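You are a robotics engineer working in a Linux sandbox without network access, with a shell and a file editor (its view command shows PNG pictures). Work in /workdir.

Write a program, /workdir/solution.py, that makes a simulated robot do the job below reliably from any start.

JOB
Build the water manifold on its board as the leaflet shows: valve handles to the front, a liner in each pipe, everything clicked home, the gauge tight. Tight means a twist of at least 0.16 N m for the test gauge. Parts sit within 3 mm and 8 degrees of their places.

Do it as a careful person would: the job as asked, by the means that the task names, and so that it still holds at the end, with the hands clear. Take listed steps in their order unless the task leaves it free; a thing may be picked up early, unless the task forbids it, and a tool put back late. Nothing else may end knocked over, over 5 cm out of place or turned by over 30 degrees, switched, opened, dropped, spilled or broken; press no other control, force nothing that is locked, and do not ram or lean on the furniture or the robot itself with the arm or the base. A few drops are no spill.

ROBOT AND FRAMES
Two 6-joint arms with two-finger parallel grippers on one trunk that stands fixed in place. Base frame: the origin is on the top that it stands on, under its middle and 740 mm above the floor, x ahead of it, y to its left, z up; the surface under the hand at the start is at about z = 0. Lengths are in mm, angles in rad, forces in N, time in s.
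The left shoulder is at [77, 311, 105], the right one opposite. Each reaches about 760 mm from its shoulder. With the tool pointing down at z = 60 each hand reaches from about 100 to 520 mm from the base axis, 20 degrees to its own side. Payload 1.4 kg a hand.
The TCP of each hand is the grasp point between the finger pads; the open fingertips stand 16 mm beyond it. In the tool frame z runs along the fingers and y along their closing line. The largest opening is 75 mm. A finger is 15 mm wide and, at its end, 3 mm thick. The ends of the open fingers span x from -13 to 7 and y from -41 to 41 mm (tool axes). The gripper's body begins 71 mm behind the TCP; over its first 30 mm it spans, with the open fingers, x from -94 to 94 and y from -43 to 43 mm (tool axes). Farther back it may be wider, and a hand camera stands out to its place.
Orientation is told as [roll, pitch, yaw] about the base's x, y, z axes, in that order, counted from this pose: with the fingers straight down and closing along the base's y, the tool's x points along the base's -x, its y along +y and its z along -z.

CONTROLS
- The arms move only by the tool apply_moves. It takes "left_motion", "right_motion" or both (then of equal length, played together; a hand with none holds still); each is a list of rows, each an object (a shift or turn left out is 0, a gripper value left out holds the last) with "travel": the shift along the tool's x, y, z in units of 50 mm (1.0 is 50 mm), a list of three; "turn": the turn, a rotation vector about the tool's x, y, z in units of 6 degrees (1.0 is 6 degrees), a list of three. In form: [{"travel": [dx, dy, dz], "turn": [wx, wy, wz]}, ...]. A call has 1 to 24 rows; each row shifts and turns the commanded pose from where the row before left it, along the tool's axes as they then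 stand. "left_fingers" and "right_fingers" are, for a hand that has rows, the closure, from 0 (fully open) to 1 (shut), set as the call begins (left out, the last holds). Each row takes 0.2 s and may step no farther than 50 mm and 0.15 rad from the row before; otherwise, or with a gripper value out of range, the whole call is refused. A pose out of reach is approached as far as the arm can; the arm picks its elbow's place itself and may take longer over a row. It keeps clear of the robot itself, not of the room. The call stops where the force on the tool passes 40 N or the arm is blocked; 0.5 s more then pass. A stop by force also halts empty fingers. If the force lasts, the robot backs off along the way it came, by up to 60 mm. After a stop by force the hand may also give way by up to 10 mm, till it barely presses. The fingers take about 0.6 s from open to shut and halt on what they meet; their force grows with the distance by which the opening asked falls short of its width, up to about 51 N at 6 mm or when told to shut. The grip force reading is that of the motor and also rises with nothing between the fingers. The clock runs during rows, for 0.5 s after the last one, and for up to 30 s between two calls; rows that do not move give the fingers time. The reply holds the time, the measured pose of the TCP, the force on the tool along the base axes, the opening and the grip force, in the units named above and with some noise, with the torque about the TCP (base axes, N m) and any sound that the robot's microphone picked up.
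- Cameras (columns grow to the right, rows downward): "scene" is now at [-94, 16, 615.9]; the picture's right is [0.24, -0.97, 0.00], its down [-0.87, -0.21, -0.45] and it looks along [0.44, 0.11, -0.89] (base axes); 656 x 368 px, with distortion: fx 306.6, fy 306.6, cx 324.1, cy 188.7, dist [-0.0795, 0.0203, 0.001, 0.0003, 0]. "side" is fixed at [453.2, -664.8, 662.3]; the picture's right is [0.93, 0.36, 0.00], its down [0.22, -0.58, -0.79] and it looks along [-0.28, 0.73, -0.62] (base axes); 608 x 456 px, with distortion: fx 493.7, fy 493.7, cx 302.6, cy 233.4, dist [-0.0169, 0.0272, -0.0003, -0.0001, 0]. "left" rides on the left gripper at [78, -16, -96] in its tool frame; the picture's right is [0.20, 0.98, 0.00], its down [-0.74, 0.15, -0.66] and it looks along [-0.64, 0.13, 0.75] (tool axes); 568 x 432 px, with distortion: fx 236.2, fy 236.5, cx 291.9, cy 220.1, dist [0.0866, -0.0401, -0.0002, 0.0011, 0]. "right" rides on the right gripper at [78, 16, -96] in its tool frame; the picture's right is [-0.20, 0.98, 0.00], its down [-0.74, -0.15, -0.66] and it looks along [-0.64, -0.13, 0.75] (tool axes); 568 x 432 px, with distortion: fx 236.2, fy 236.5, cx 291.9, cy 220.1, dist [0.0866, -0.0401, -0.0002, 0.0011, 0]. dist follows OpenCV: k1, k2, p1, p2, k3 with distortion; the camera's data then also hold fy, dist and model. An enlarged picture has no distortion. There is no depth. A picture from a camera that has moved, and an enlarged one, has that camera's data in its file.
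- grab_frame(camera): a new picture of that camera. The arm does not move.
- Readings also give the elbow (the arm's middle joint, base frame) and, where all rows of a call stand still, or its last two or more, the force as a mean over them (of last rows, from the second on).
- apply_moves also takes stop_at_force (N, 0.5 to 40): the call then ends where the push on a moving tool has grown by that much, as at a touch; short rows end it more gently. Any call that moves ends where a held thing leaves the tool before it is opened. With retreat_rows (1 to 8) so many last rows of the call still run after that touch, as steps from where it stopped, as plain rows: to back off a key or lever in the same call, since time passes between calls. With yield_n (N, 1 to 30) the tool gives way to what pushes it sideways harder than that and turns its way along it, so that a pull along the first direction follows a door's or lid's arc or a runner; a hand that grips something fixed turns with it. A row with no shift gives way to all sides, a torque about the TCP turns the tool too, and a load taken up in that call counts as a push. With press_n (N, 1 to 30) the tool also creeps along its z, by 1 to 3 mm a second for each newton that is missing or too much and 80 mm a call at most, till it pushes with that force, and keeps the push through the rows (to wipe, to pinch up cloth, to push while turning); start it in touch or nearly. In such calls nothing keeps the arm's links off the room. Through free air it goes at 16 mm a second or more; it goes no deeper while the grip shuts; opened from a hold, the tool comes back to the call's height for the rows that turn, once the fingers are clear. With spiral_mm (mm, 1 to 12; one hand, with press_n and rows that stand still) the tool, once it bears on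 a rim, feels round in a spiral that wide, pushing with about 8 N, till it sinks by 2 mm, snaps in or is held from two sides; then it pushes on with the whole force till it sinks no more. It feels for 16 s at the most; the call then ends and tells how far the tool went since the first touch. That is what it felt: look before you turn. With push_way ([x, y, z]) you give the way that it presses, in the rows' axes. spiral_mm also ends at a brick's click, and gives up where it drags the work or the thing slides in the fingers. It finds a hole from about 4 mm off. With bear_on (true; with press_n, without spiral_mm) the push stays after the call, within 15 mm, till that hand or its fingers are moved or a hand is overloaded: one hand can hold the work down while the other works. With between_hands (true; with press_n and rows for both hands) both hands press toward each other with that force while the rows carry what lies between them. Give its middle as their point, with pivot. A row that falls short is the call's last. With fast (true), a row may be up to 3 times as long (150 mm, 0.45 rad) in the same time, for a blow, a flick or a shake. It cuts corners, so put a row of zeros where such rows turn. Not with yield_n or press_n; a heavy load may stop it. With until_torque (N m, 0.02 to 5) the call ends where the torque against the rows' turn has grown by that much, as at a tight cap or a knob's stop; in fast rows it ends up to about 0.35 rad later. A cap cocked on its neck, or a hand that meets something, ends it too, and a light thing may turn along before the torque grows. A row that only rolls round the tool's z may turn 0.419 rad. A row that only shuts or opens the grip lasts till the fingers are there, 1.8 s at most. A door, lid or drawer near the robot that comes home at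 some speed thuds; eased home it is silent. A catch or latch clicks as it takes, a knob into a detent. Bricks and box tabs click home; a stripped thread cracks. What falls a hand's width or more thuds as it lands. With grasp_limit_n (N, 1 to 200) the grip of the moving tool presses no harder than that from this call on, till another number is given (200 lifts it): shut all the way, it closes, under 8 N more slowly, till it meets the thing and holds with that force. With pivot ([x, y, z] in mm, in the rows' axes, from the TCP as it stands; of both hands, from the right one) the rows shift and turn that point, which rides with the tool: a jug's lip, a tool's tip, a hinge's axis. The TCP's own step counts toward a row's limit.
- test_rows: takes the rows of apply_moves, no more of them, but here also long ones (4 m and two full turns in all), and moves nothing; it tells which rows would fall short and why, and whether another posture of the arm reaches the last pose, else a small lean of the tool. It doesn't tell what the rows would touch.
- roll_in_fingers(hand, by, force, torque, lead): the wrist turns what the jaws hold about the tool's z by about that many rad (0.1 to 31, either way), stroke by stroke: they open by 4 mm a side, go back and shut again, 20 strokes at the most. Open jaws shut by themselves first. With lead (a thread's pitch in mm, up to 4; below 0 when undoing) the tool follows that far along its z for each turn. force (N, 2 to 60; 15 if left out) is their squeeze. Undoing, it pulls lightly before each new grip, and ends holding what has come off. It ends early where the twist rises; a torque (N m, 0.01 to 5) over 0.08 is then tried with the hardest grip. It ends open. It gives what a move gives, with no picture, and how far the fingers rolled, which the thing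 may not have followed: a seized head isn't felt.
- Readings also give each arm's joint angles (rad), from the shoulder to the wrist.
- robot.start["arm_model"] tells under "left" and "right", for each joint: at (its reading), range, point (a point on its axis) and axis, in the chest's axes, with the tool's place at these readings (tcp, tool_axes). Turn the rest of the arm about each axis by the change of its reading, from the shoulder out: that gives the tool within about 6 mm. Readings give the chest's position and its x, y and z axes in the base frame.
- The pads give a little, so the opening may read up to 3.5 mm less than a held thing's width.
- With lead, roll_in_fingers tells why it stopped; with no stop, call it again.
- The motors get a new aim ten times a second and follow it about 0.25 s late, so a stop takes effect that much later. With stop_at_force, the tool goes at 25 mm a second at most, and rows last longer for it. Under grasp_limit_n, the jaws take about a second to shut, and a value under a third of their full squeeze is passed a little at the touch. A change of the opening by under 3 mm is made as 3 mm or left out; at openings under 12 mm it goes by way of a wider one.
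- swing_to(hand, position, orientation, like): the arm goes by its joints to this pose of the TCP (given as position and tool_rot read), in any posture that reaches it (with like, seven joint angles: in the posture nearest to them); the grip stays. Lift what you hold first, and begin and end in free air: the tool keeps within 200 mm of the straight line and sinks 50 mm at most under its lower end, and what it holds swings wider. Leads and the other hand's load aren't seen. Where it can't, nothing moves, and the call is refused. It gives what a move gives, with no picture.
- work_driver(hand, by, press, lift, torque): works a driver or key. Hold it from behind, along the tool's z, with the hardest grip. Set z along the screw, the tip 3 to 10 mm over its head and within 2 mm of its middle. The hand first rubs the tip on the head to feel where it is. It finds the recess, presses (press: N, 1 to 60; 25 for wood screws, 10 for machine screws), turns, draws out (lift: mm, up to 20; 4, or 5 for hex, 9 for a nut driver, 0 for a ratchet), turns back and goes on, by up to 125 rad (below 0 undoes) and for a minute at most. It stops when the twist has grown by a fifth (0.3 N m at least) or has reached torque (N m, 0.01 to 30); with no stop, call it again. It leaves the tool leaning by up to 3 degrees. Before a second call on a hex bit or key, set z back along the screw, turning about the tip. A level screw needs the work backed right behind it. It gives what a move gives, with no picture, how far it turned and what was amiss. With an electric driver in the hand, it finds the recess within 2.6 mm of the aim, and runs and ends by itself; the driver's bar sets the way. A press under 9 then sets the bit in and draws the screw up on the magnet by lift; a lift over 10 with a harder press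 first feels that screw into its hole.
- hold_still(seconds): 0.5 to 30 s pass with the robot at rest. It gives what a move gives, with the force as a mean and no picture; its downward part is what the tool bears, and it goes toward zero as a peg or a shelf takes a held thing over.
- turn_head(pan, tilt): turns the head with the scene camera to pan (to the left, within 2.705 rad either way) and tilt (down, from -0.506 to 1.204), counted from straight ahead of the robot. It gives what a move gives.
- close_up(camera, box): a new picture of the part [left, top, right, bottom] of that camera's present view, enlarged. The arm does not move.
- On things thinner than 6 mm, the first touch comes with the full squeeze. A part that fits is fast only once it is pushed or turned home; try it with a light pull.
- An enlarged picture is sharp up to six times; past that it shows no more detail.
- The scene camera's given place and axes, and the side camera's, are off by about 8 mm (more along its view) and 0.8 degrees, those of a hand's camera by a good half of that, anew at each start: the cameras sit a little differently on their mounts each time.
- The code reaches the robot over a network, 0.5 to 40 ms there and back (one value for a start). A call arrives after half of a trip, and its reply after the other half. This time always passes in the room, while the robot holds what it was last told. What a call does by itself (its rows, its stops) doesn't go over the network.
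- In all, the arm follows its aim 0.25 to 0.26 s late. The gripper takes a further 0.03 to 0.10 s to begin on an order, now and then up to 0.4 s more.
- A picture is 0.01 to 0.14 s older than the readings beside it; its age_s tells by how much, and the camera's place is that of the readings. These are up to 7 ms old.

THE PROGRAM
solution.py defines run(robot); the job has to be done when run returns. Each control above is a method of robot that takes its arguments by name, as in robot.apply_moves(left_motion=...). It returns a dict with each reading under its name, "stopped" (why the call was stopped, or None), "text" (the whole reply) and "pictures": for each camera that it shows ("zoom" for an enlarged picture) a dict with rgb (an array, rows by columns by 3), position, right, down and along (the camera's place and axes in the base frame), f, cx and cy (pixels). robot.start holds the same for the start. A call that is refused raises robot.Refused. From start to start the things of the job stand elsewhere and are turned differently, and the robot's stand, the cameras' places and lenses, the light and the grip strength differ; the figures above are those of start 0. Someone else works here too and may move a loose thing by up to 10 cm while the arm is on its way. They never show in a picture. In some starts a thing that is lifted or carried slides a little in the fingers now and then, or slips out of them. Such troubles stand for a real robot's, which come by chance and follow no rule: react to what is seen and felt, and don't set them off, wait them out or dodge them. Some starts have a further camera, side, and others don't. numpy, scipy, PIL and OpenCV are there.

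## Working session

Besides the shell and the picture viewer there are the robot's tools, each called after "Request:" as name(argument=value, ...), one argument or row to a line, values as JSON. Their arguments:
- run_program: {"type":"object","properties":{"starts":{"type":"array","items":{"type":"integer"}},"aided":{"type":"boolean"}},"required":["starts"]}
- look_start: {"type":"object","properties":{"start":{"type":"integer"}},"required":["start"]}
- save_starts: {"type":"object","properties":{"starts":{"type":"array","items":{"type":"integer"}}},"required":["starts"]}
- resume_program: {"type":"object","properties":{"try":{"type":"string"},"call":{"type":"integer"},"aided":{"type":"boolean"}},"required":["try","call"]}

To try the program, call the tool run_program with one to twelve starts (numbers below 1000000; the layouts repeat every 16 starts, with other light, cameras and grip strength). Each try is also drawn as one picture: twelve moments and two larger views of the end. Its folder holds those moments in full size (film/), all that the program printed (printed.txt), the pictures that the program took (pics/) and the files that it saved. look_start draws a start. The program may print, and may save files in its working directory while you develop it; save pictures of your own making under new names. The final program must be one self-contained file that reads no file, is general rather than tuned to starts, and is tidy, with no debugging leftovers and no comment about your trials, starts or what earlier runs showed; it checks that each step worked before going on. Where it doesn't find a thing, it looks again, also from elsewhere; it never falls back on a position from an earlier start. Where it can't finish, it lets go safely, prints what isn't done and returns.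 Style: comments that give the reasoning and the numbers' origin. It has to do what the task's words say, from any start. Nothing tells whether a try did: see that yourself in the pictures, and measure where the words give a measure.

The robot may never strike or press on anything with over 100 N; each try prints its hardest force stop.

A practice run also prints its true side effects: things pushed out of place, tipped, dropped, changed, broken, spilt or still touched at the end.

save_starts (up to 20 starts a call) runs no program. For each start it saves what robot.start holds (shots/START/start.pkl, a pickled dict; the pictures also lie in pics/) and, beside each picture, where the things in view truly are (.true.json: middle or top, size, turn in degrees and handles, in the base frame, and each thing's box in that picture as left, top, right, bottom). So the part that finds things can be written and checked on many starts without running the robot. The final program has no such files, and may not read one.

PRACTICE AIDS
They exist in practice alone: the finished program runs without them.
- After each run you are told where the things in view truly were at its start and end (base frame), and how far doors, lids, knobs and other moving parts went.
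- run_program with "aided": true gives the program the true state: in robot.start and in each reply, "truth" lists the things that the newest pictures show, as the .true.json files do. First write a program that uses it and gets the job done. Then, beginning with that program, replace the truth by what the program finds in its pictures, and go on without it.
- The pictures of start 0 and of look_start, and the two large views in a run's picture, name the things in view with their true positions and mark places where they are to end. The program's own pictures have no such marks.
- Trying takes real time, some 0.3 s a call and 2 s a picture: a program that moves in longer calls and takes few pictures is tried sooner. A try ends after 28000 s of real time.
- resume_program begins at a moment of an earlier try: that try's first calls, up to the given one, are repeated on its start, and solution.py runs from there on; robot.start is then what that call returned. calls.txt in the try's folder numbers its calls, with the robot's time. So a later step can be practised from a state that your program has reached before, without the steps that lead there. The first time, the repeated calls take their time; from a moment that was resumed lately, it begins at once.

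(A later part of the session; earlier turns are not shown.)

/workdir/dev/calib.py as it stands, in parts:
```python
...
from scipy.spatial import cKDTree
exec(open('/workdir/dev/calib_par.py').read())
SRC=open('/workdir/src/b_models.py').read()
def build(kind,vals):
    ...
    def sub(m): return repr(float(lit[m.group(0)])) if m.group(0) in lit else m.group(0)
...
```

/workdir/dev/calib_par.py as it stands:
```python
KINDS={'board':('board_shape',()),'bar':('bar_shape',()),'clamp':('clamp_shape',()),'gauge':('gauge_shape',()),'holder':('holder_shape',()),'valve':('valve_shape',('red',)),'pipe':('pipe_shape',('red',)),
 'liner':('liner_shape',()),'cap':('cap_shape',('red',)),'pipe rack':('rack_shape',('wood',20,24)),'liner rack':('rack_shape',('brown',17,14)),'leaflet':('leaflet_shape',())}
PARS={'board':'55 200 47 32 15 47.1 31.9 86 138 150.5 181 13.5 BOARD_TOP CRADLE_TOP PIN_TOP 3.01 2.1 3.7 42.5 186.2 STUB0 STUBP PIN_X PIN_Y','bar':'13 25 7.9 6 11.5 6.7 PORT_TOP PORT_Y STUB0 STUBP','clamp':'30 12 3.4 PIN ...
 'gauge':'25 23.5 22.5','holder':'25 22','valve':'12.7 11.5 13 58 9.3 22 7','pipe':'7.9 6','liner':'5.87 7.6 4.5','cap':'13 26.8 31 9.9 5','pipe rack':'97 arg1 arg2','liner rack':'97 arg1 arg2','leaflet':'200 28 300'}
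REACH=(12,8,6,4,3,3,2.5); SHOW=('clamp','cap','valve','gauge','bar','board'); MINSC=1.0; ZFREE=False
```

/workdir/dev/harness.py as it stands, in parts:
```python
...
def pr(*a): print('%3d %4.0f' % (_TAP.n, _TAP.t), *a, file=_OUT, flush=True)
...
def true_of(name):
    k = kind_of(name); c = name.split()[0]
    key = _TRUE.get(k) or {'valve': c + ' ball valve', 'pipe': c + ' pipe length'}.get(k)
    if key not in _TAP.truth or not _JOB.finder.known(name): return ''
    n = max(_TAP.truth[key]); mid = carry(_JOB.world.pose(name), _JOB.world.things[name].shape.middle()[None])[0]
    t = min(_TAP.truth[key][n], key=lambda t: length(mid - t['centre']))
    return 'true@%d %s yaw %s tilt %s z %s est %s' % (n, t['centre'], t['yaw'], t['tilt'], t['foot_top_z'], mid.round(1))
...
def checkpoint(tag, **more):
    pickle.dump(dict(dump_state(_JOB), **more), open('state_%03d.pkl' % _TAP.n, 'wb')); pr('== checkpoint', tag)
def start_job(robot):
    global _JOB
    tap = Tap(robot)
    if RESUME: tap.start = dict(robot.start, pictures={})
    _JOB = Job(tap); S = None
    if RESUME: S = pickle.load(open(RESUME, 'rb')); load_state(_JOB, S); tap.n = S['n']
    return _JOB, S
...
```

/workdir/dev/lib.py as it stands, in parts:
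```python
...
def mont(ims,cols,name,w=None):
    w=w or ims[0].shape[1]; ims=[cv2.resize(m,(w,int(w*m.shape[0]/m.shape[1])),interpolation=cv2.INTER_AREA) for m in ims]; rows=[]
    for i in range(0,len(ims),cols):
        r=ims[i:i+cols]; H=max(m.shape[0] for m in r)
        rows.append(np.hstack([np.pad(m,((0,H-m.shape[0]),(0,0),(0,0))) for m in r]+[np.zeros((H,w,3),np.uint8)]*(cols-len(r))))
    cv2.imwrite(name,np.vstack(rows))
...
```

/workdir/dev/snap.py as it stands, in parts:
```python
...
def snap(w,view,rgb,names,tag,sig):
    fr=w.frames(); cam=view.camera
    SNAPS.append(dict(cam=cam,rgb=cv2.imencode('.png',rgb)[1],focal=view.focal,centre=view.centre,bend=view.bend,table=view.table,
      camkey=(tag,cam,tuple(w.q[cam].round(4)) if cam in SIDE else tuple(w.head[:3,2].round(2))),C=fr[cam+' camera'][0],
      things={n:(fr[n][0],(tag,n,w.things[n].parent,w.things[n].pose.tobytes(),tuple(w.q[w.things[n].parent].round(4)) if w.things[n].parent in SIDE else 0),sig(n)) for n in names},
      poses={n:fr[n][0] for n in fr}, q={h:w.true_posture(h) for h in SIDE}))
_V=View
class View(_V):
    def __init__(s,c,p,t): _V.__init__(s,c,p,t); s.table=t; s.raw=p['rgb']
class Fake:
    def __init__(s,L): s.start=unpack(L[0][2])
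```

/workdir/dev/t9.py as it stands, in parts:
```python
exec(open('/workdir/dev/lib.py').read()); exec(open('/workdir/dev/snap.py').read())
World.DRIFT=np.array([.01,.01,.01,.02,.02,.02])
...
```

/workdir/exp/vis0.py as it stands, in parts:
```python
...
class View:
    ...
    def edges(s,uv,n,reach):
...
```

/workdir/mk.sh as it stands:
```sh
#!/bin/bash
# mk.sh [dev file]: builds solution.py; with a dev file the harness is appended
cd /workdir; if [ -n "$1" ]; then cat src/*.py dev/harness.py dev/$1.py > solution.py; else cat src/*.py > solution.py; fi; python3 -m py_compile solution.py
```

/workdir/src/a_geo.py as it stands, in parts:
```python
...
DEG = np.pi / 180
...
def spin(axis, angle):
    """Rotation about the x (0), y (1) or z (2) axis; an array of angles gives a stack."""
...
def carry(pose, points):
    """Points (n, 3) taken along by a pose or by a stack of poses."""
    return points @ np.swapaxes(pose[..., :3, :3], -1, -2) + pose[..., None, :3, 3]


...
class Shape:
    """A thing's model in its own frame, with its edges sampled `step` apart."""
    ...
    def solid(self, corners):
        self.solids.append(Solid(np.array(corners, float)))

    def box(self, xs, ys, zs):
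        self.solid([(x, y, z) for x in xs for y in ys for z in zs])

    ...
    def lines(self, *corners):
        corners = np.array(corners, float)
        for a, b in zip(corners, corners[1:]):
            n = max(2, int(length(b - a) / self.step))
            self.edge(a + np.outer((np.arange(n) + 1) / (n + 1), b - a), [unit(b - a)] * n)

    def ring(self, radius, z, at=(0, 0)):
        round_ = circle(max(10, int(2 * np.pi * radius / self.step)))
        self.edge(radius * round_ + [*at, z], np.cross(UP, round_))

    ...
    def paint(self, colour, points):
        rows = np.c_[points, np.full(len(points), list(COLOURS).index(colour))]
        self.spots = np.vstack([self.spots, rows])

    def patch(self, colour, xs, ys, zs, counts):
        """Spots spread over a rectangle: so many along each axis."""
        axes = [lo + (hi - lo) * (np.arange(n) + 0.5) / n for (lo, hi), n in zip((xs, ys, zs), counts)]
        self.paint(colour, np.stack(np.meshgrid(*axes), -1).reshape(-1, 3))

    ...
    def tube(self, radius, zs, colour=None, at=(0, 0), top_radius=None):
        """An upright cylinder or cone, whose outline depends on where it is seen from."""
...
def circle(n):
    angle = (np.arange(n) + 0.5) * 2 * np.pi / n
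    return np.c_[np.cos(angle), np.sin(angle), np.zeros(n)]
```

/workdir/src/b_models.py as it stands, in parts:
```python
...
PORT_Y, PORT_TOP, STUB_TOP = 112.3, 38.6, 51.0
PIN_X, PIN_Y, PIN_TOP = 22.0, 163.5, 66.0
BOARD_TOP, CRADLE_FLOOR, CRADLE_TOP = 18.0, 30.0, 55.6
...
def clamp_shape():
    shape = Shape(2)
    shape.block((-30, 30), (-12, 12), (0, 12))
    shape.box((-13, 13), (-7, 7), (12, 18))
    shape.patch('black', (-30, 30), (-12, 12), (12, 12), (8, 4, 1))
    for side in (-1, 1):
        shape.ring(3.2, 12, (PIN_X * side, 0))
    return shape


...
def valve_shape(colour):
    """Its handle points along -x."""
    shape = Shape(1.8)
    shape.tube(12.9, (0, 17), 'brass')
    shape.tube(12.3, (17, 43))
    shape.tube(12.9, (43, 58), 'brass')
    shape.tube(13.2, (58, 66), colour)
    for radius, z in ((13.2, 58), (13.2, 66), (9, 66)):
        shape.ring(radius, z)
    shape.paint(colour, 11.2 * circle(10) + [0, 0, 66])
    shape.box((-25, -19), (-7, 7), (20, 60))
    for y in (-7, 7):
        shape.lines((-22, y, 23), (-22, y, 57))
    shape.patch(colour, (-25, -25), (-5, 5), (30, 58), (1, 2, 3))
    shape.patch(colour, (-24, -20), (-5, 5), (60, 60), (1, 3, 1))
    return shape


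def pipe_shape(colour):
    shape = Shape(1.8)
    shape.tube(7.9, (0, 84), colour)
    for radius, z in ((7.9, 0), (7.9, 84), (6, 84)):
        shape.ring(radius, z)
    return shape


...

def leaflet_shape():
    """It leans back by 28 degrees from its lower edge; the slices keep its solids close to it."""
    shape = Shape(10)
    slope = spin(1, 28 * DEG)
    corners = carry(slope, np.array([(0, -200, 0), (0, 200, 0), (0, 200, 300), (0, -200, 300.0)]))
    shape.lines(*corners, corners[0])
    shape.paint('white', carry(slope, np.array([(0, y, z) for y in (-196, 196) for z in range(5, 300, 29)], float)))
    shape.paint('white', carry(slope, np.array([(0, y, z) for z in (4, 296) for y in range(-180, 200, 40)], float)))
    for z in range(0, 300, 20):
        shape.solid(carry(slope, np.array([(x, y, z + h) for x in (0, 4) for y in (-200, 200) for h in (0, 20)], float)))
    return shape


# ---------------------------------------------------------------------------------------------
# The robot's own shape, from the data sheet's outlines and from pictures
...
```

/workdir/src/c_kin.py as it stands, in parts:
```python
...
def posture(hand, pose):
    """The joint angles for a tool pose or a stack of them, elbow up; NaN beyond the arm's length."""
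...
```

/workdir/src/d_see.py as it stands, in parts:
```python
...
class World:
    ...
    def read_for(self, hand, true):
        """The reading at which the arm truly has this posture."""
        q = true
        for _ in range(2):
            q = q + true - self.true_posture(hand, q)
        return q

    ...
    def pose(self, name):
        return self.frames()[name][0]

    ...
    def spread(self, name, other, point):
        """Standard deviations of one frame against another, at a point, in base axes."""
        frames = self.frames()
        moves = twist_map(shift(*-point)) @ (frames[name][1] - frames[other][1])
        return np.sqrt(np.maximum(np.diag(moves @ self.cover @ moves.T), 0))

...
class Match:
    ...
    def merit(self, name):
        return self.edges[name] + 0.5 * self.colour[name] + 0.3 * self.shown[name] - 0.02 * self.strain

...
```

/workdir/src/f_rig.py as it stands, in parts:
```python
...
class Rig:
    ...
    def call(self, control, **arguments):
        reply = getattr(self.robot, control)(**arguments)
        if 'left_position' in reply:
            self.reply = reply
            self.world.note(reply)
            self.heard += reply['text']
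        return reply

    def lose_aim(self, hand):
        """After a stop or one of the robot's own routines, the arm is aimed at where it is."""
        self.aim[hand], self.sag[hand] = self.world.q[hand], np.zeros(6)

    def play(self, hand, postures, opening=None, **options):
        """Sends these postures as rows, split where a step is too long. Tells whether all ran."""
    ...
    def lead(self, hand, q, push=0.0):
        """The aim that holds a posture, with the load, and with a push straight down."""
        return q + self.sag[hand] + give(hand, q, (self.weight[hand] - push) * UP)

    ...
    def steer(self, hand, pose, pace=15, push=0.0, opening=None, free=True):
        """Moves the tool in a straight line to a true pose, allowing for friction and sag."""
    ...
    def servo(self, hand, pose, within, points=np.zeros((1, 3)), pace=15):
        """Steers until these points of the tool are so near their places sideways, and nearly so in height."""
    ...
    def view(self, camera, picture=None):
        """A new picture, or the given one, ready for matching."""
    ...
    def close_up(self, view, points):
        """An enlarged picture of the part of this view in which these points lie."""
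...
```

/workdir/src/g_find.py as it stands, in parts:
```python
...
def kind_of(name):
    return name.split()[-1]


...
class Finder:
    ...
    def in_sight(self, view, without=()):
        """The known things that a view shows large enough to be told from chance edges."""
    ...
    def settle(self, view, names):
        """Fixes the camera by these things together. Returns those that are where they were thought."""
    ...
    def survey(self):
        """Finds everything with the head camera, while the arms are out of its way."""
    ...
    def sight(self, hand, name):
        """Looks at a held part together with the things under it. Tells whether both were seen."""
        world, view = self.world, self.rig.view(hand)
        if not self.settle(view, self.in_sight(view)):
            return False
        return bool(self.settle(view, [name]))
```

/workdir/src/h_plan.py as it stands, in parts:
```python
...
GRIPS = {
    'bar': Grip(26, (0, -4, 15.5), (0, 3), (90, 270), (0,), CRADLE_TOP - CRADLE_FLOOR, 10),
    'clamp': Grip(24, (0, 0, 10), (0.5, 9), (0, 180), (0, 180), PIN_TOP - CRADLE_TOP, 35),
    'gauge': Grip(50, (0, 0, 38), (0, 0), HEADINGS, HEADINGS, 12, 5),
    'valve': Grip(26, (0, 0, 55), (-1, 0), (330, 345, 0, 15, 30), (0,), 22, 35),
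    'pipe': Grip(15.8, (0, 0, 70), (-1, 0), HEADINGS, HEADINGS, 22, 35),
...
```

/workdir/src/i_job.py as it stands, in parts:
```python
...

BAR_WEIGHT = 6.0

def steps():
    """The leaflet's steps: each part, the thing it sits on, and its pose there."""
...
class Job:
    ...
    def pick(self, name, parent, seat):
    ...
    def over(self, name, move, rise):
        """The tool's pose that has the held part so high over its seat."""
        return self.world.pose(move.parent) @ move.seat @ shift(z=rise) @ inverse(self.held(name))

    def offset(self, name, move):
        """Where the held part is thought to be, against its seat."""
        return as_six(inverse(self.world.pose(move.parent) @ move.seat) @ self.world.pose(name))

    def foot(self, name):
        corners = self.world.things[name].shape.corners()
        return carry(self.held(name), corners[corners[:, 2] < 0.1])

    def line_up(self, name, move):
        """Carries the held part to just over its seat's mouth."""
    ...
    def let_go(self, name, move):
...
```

View /workdir/view/m.png

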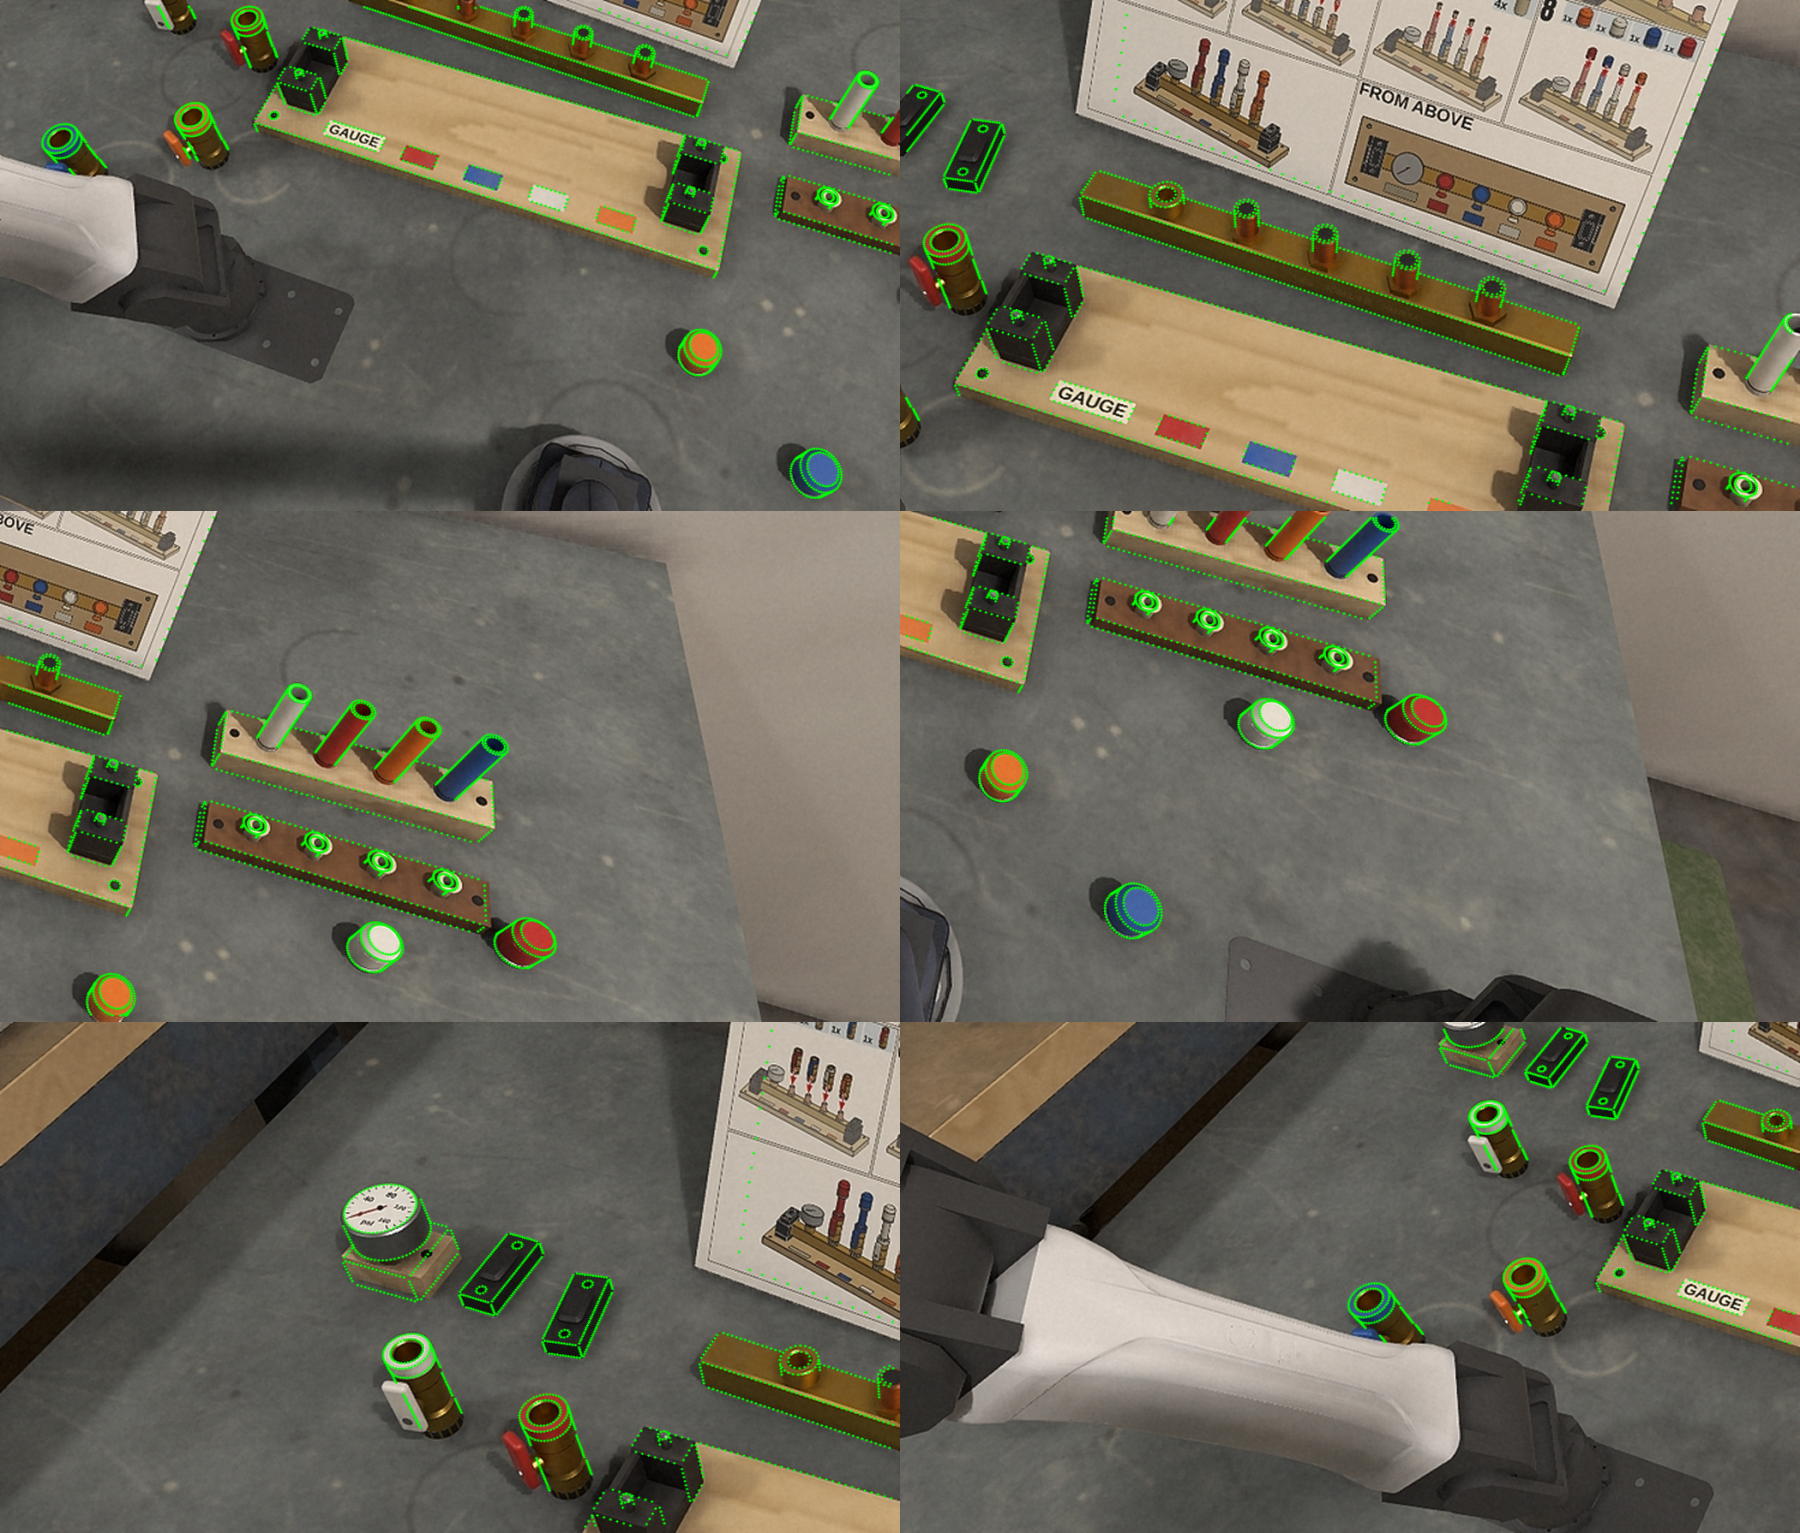

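```bash
cd /workdir; export OMP_NUM_THREADS=1; python3 - <<'EOF'
p='src/b_models.py'; s=open(p).read()
a=s.index("    shape.box((-25, -19), (-7, 7), (20, 60))"); b=s.index("def pipe_shape")
s=s[:a]+'''    # The handle is a plate with round edges.
    shape.box((-22.5 - 2.9, -22.5 + 2.9), (-5.1, 5.1), (24, 60))
    for y in (-5.1, 5.1):
        shape.tube(2.5, (24, 60), at=(-22.5, y))
    for x in (-25.4, -19.6):
        shape.patch(colour, (x, x), (-6, 6), (34, 60), (1, 3, 4))
    shape.patch(colour, (-22.5, -22.5), (-6, 6), (60, 60), (1, 3, 1))
    return shape


'''+s[b:]
a=s.index("def leaflet_shape"); b=s.index("# ----",a)
s=s[:a]+'''def leaflet_shape():
    """An A3 sheet that leans back from its lower edge; the slices keep its solids close to it."""
    shape = Shape(10)
    slope = spin(1, 27.5 * DEG)
    corners = carry(slope, np.array([(0, -212, 0), (0, 212, 0), (0, 212, 300), (0, -212, 300.0)]))
    shape.lines(*corners, corners[0])
    shape.paint('white', carry(slope, np.array([(0, y, z) for y in (-207, 207) for z in range(5, 300, 29)], float)))
    shape.paint('white', carry(slope, np.array([(0, y, z) for z in (4, 296) for y in range(-180, 200, 40)], float)))
    for z in range(0, 300, 20):
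        shape.solid(carry(slope, np.array([(x, y, z + h) for x in (0, 4) for y in (-212, 212) for h in (0, 20)], float)))
    return shape


'''+s[b:]
open(p,'w').write(s)
p='src/d_see.py'; s=open(p).read(); s=s.replace("0.3 * self.shown[name]","0.6 * self.shown[name]"); open(p,'w').write(s)
p='dev/calib_par.py'; s=open(p).read()
import re
s=re.sub(r"PARS=\{.*\n.*\n","PARS={'board':'BOARD_TOP CRADLE_TOP PIN_TOP STUB0 STUBP PIN_X PIN_Y','bar':'13 23.8 7.9 5.85 11.5 6.5 PORT_TOP PORT_Y STUB0 STUBP','clamp':'30 12 3.2 PIN_X',\n 'gauge':'25 23.5 22.5','holder':'25 22','valve':'12.9 12.3 13.2 58 9 22.5 5.1 2.5','pipe':'7.9 6','liner':'5.87 7.6 4.5','cap':'13 26.8 31 9.9 5','pipe rack':'95 arg1 arg2','liner rack':'95 arg1 arg2'}\n",s)
open(p,'w').write(s)
EOF
python3 dev/t9.py >/dev/null; python3 dev/calib.py dev/snaps2.pkl | grep -A1 valve; cat dev/cd.py; python3 - <<'EOF'
exec(open('/workdir/dev/lib.py').read())
D=pickle.load(open('dev/calib_draw.pkl','rb')); ims=[]
for rgb,dr,cam in D:
    m=cv2.imdecode(rgb,1)[:,:,::-1].copy()
    for u,hit in dr:
        for p,h in zip(u,hit): cv2.circle(m,tuple(int(a) for a in p*16),14,(0,255,0) if h else (255,0,255),-1,cv2.LINE_AA,4)
    ims.append(m)
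print(len(ims)); mont([ims[i] for i in (18,19,20,21,22,23,25,26,27,29,30)],4,'view/m.png',470)
EOF
```

```text
valve hit 0.79 12.9->12.92(0.02) 12.3->12.36(0.03) 13.2->13.34(0.02) 58->57.21(0.04) 9->8.89(0.04) 22.5->22.05(0.04) 5.1->4.72(0.09) 2.5->2.90(0.03)
     0:0.8 1:0.7 2:0.5 3:0.6 4:1.0 5:0.9 6:1.0 7:0.9 8:1.0 9:1.0 10:0.6 11:1.0 12:0.6 13:0.9 14:0.4
exec(open('/workdir/dev/lib.py').read())
D=pickle.load(open('/workdir/dev/calib_draw.pkl','rb')); ims=[]
class O: pass
for i in map(int,sys.argv[1:]):
    rgb,dr,cam=D[i]; o=O(); o.pixels=np.vstack([d[0] for d in dr]); ims.append(draw(None,cv2.imdecode(rgb,1),o,np.concatenate([d[1] for d in dr])))
mont(ims,2,'/workdir/view/m.png',900)
31Traceback (most recent call last):
  File "/workdir/dev/t9.py", line 4, in <module>
    for h in SIDE: F.fit_fingers(rig.view(h,rig.robot.start['pictures'][h]))
                                 ~~~~~~~~^^^^^^^^^^^^^^^^^^^^^^^^^^^^^^^^^^
  File "/workdir/src/f_rig.py", line 134, in view
    return View(camera, picture, self.table_colour[camera])
  File "<string>", line 10, in __init__
  File "<string>", line 48, in __init__
  File "<string>", line 48, in __init__
  File "<string>", line 48, in __init__
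  [Previous line repeated 994 more times]
RecursionError: maximum recursion depth exceeded
```

View /workdir/view/m.png

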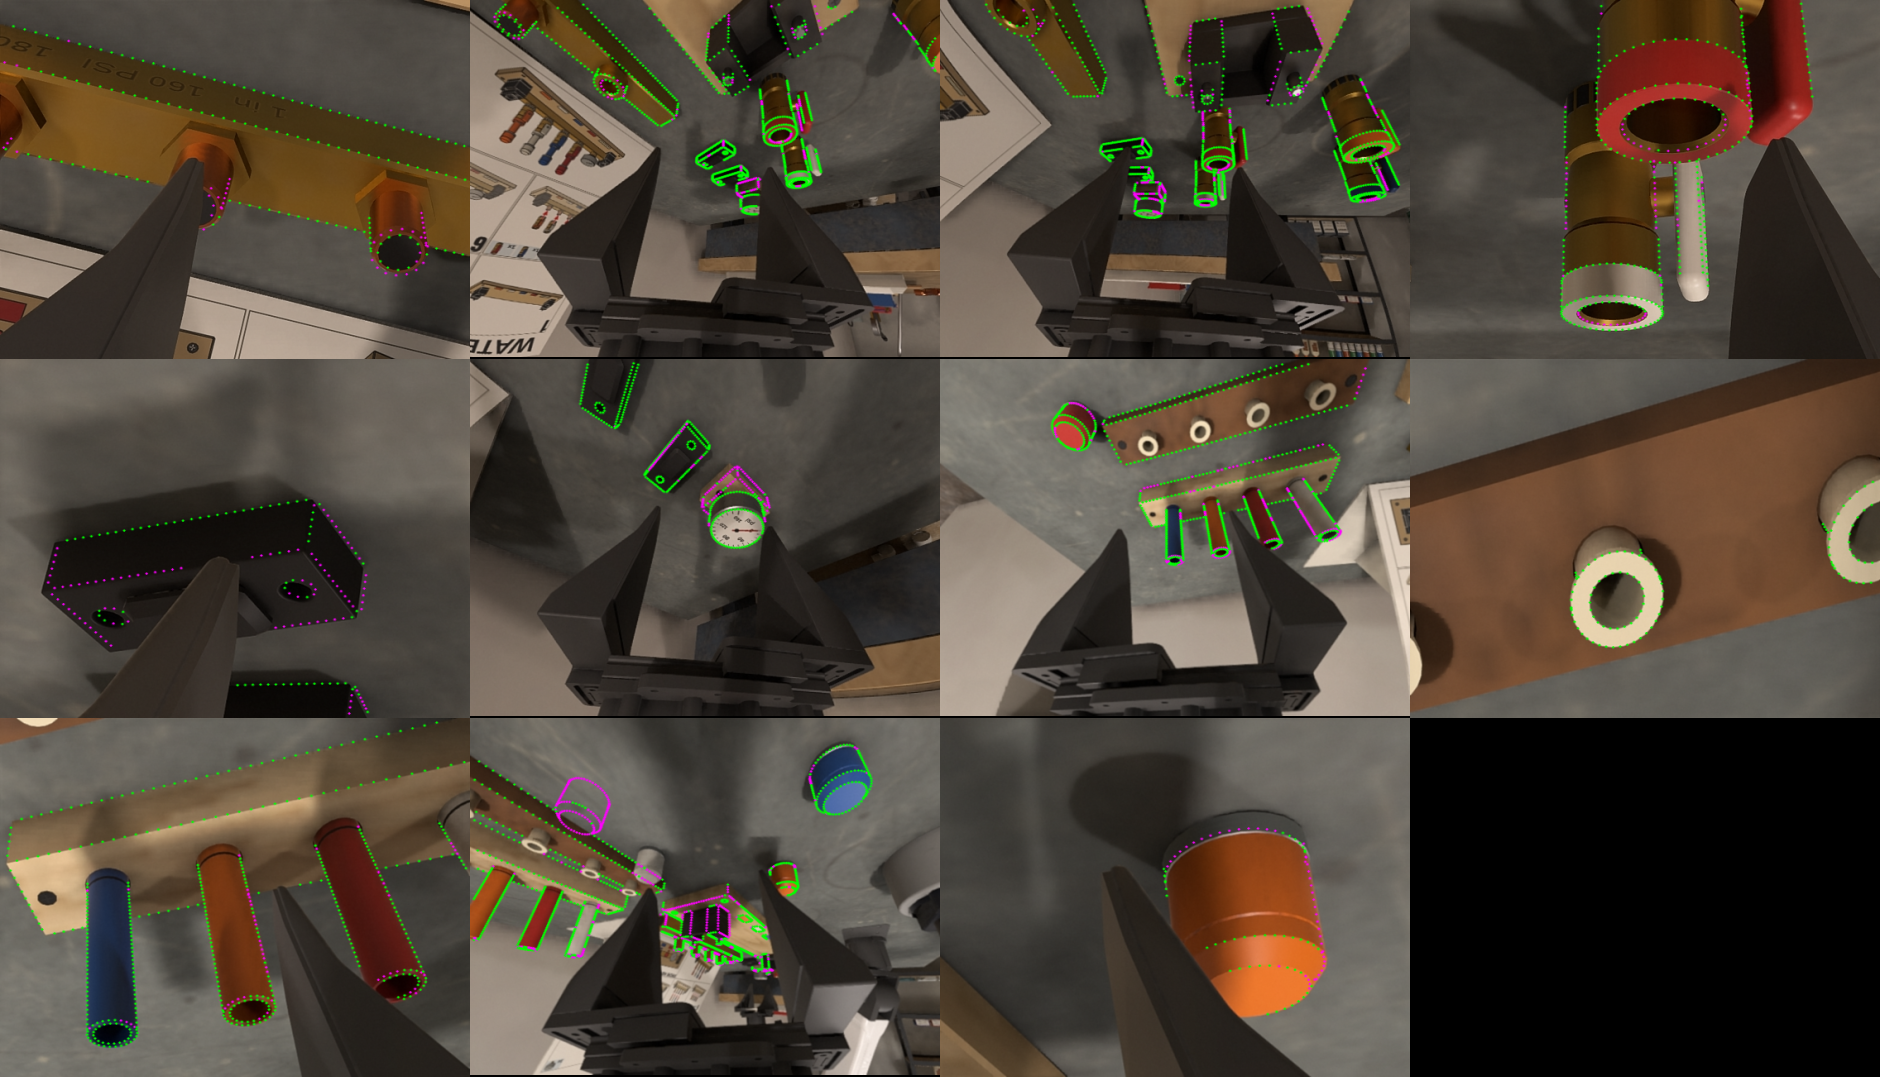

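```bash
cd /workdir; export OMP_NUM_THREADS=1; python3 - <<'EOF'
p='dev/snap.py'; s=open(p).read(); s=s.replace('''_V=View
class View(_V):
    def __init__(s,c,p,t): _V.__init__(s,c,p,t); s.table=t; s.raw=p['rgb']
''',''); open(p,'w').write(s)
p='src/b_models.py'; s=open(p).read()
for a,b in [("(-22.5 - 2.9, -22.5 + 2.9), (-5.1, 5.1)","(-22 - 3.1, -22 + 3.1), (-4.7, 4.7)"),("for y in (-5.1, 5.1):\n        shape.tube(2.5, (24, 60), at=(-22.5, y))","for y in (-4.7, 4.7):\n        shape.tube(2.9, (24, 60), at=(-22, y))"),
 ("(-25.4, -19.6)","(-25.1, -18.9)"),("(-22.5, -22.5)","(-22, -22)"),("(-12, 12), (0, 12))","(-12, 12), (0, 13.8))"),("(12, 18))","(13.8, 18))"),("(-12, 12), (12, 12)","(-12, 12), (13.8, 13.8)"),("ring(3.2, 12,","ring(3.2, 13.8,"),
 ("(43, 58), 'brass'","(43, 57.2), 'brass'"),("13.2, (58, 66)","13.3, (57.2, 66)"),("((13.2, 58), (13.2, 66), (9, 66))","((13.3, 57.2), (13.3, 66), (9, 66))")]:
    assert a in s,a; s=s.replace(a,b)
open(p,'w').write(s)
p='dev/calib_par.py'; s=open(p).read(); s=s.replace("'30 12 3.2 PIN_X'","'30 12 13.8 3.2 PIN_X'").replace("12.9 12.3 13.2 58 9 22.5 5.1 2.5","12.9 12.3 13.3 57.2 9 22 4.7 2.9"); open(p,'w').write(s)
p='src/i_job.py'; s=open(p).read(); s=s.replace("BAR_WEIGHT = 6.0","BAR_WEIGHT = 6.5"); open(p,'w').write(s)
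EOF
python3 dev/t9.py >/dev/null; python3 dev/calib.py dev/snaps2.pkl | grep "hit"
cat > dev/x3.py <<'EOF'
def off(job,name,move):
    o=job.offset(name,move); return 'off %s sd %s'%((o*[1,1,1,1e3,1e3,1e3]).round(1), job.world.spread(name,move.parent,job.world.pose(name)[:3,3])[:3].round(2))
def zoom(job,name,move):
    w=job.world; c=w.things[name].shape.corners(); pts=np.vstack([carry(w.pose(name),c),carry(w.pose(move.parent)@move.seat,c)])
    v=job.rig.view(job.hand); job.rig.close_up(v,pts)
def ramp(job,name,move,forces):
    w,rig,h=job.world,job.rig,job.hand
    q=w.read_for(h,posture(h,job.over(name,move,0))); rig.heard=''
    last=0
    for f in forces:
        ok=rig.play(h,[rig.lead(h,q,g) for g in np.linspace(last,f,3)[1:]]); last=f
        pr('push',f,off(job,name,move),rig.reply[h+'_force'])
        if not ok or 'click' in rig.heard: break
    if ok: rig.play(h,[rig.lead(h,q,g) for g in np.linspace(last,0,4)[1:]])
    pr('eased',off(job,name,move))
def do(job,name,parent,seat):
    w,rig=job.world,job.rig; k=kind_of(name); g=GRIPS[k]
    move=job.pick(name,parent,seat); h=move.hand; pr('width',w.opening[h])
    job.line_up(name,move); pr(off(job,name,move),true_of(name)); checkpoint(name+' hover',move=tuple(move),name=name)
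    rig.servo(h,job.over(name,move,g.depth+3),.7,job.foot(name)); pr(off(job,name,move))
    for z in (g.depth-3,g.depth-8)+((4,-5) if k=='bar' else ()):
        rig.steer(h,job.over(name,move,z),4 if z>10 else 8,free=False); pr(z,off(job,name,move))
    job.finder.sight(h,name); pr(off(job,name,move),true_of(name)); checkpoint(name+' down',move=tuple(move),name=name)
    if k=='gauge':
        ramp(job,name,move,[3])
        for i in range(3):
            r=rig.call('roll_in_fingers',hand=h,by=31.,force=15,torque=.25,lead=1.4); rig.lose_aim(h); pr(off(job,name,move)); rig.view(h); pr(true_of(name))
            if 'stop' in r['text']: break
    elif k!='bar': ramp(job,name,move,[4,8,12,16,20,25,30,35])
    job.let_go(name,move); v=rig.view(h); job.finder.settle(v,job.finder.in_sight(v)); pr(off(job,name,move),true_of(name)); checkpoint(name+' done',name=name)
def run(robot):
    job,S=start_job(robot); w,rig=job.world,job.rig
    try:
        job.finder.survey(); checkpoint('survey')
        for st in list(steps())[:3]: do(job,*st)
    except Exception: pr(traceback.format_exc())
EOF
./mk.sh x3
```

```text
board hit 0.81 BOARD_TOP->17.62(0.06) CRADLE_TOP->55.52(0.07) PIN_TOP->65.99(0.08) STUB0->-0.16(0.06) STUBP->-0.04(0.03) PIN_X->21.95(0.03) PIN_Y->163.46(0.04)
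bar hit 0.87 13->12.93(0.02) 23.8->23.66(0.03) 7.9->7.67(0.02) 5.85->5.78(0.03) 11.5->11.42(0.03) 6.5->6.51(0.06) PORT_TOP->38.49(0.07) PORT_Y->112.59(0.06) STUB0->0.16(0.06) STUBP->0.03(0.02)
clamp hit 0.71 30->29.77(0.04) 12->11.89(0.03) 13.8->12.24(0.05) 3.2->3.11(0.05) PIN_X->21.98(0.07)
gauge hit 0.79 25->24.64(0.07) 23.5->23.28(0.20) 22.5->22.32(0.09)
holder hit 0.14 25->23.12(0.06) 22->20.63(0.15)
valve hit 0.81 12.9->12.92(0.02) 12.3->12.32(0.03) 13.3->13.35(0.02) 57.2->57.19(0.04) 9->8.93(0.04) 22->21.68(0.04) 4.7->4.82(0.10) 2.9->3.26(0.03)
pipe hit 0.75 7.9->7.63(0.01) 6->5.70(0.04)
liner hit 0.99 5.87->5.85(0.05) 7.6->7.61(0.03) 4.5->4.49(0.04)
cap hit 0.64 13->12.39(0.09) 26.8->25.52(0.80) 31->29.62(0.77) 9.9->9.45(0.08) 5->3.72(0.97)
pipe rack hit 0.92 95->94.77(0.05) arg1->20.06(0.04) arg2->23.77(0.05)
liner rack hit 0.88 95->94.78(0.07) arg1->17.00(0.03) arg2->13.73(0.06)
```

Request:
run_program(
  starts=[0],
  aided=true,
)

```text
start 0: the program ran to its end; ended at 118 s after 47 calls; force stops 0; side effects: none; picture: runs/010_start0/film.png
truly, at the start (base frame, mm): brass manifold bar middle [364.0, 159.0, 26.0], turned -93.0 degrees; pipe liner middle [285.0, -127.0, 18.0], turned -90.0 degrees; pipe liner middle [285.0, -169.0, 18.0], turned -90.0 degrees; pipe liner middle [285.0, -211.0, 18.0], turned -90.0 degrees; pipe liner middle [285.0, -253.0, 18.0], turned -90.0 degrees; saddle clamp middle [401.0, 497.0, 9.0], turned -92.0 degrees; saddle clamp middle [385.0, 432.0, 9.0], turned -81.0 degrees; test gauge middle [390.0, 565.0, 31.0], turned -90.0 degrees; red ball valve middle [264.0, 380.0, 33.0], turned -116.0 degrees; blue ball valve middle [109.0, 454.0, 33.0], turned -70.0 degrees; white ball valve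 middle [277.0, 471.0, 33.0], turned -81.0 degrees; orange ball valve middle [161.0, 371.0, 33.0], turned -114.0 degrees; red pipe length middle [360.0, -169.0, 48.0], turned -90.0 degrees; blue pipe length middle [360.0, -253.0, 48.0], turned -90.0 degrees; white pipe length middle [360.0, -127.0, 48.0], turned -90.0 degrees; orange pipe length middle [360.0, -211.0, 48.0], turned -90.0 degrees
truly, at the end (base frame, mm): brass manifold bar middle [364.0, 159.0, 26.0], turned -93.0 degrees; pipe liner middle [285.0, -127.0, 18.0], turned -90.0 degrees; pipe liner middle [285.0, -169.0, 18.0], turned -90.0 degrees; pipe liner middle [285.0, -211.0, 18.0], turned -90.0 degrees; pipe liner middle [285.0, -253.0, 18.0], turned -90.0 degrees; saddle clamp middle [401.0, 497.0, 9.0], turned -92.0 degrees; saddle clamp middle [385.0, 432.0, 9.0], turned -81.0 degrees; test gauge middle [390.0, 565.0, 31.0], turned -90.0 degrees; red ball valve middle [264.0, 380.0, 33.0], turned -116.0 degrees; blue ball valve middle [109.0, 454.0, 33.0], turned -70.0 degrees; white ball valve middle [277.0, 471.0, 33.0], turned -81.0 degrees; orange ball valve middle [161.0, 371.0, 33.0], turned -114.0 degrees; red pipe length middle [360.0, -169.0, 48.0], turned -90.0 degrees; blue pipe length middle [360.0, -253.0, 48.0], turned -90.0 degrees; white pipe length middle [360.0, -127.0, 48.0], turned -90.0 degrees; orange pipe length middle [360.0, -211.0, 48.0], turned -90.0 degrees
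```

```bash
cd /workdir; cut -c1-220 runs/010_start0/out.txt | sed 's/  */ /g'
```

```text
 0 0 fit left strain 1.0 left finger -1 94/94/50; left finger 1 94/94/50
 2 8 fit right strain 2.2 right finger -1 96/96/50; right finger 1 96/83/50
 13 18 == checkpoint survey
 13 18 plan bar left 1.61 pitch 0 board true@13 [364.0, 159.0, 26.0] yaw -93.0 tilt 0 z [0.0, 51.0] est [374.4 156.9 25.5]
 16 49 fit left strain 3.6 board 39/63/91; bar 76/65/39; pipe rack 27/70/83
 16 49 fit left strain 2.8 board 39/62/91; pipe rack 28/70/83
 16 49 fit left strain 1.0 bar 78/63/41
 16 49 fit left strain 1.2 bar 80/28/41
 16 49 fit left strain 1.3 bar 94/53/31
 16 49 fit left strain 0.9 bar 59/72/36
 16 49 fit left strain 1.3 bar 76/65/39
 16 49 fit left strain 3.3 bar 78/52/36
 26 60 plan bar left 1.61 pitch 0 board true@26 [364.0, 159.0, 26.0] yaw -93.0 tilt 0 z [0.0, 51.0] est [374.3 157. 25.5]
 29 74 fit left strain 2.5 board 40/56/95; bar 74/55/69; pipe rack 40/72/89; white pipe 5/80/15
 29 74 fit left strain 1.2 bar 75/56/80
 29 74 fit left strain 1.6 bar 74/58/71
 29 74 plan bar left 0.98 pitch 0 board true@29 [364.0, 159.0, 26.0] yaw -93.0 tilt 0 z [0.0, 51.0] est [372.6 148.4 25.5]
 32 81 fit left strain 3.3 board 33/60/98; bar 74/73/83; first clamp 95/68/92; second clamp 64/69/96; white valve 7/47/56; orange valve 35/54/7
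 32 81 fit left strain 2.7 board 33/60/98; bar 74/74/83; first clamp 95/67/92; second clamp 47/66/93
 32 81 fit left strain 2.1 bar 76/82/96
 32 81 fit left strain 1.2 bar 74/77/84
 32 81 plan bar left 0.81 pitch 0 board true@32 [364.0, 159.0, 26.0] yaw -93.0 tilt 0 z [0.0, 51.0] est [373.5 157.6 25.6]
 35 88 fit left strain 1.9 board 39/54/95; bar 75/54/68; pipe rack 35/78/89
 35 88 fit left strain 0.4 bar 76/48/76
 35 88 fit left strain 1.1 bar 75/54/67
 35 88 plan bar left 0.98 pitch 0 board true@35 [364.0, 159.0, 26.0] yaw -93.0 tilt 0 z [0.0, 51.0] est [372.1 148.4 25.5]
 38 96 fit left strain 2.6 board 33/59/98; bar 74/76/85; first clamp 100/87/95; second clamp 25/83/50; orange valve 41/74/3
 38 96 fit left strain 1.6 board 33/60/98; bar 74/76/85; first clamp 100/88/95; second clamp 24/82/50
 38 96 fit left strain 0.7 bar 74/78/86
 38 96 fit left strain 1.4 bar 76/82/96
 38 96 plan bar left 0.81 pitch 0 board true@38 [364.0, 159.0, 26.0] yaw -93.0 tilt 0 z [0.0, 51.0] est [373.1 157.3 25.5]
 41 103 fit left strain 1.3 board 39/54/95; bar 75/53/64; pipe rack 31/75/83
 41 103 fit left strain 1.2 bar 75/54/64
 41 103 fit left strain 0.6 bar 76/52/75
 41 103 plan bar left 0.97 pitch 0 board true@41 [364.0, 159.0, 26.0] yaw -93.0 tilt 0 z [0.0, 51.0] est [372.2 148.4 25.5]
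 44 111 fit left strain 2.1 board 32/69/98; bar 74/73/82; first clamp 100/86/92; second clamp 26/94/50; orange valve 43/77/10
 44 111 fit left strain 1.8 board 32/69/98; bar 74/73/82; first clamp 100/87/92; second clamp 26/94/50
 44 111 fit left strain 1.7 bar 75/82/94
 44 111 fit left strain 0.9 bar 74/75/82
 44 111 plan bar left 0.81 pitch 0 board true@44 [364.0, 159.0, 26.0] yaw -93.0 tilt 0 z [0.0, 51.0] est [372.2 157.2 25.5]
 47 118 fit left strain 1.9 board 39/55/95; bar 74/53/75; pipe rack 31/71/83
 47 118 fit left strain 1.3 bar 74/51/76
 47 118 fit left strain 0.5 bar 76/42/85
 47 118 Traceback (most recent call last):
 File "solution.py", line 1788, in run
 for st in list(steps())[:3]: do(job,*st)
 ~~^^^^^^^^^
 File "solution.py", line 1771, in do
 move=job.pick(name,parent,seat); h=move.hand; pr('width',w.opening[h])
 File "solution.py", line 1606, in pick
 move, above = self.approach(name, parent, seat)
 ~~~~~~~~~~~~~^^^^^^^^^^^^^^^^^^^^
 File "solution.py", line 1602, in approach
 raise Trouble(f'the {name} cannot be made out')
<run_path>.Trouble: the bar cannot be made out
```

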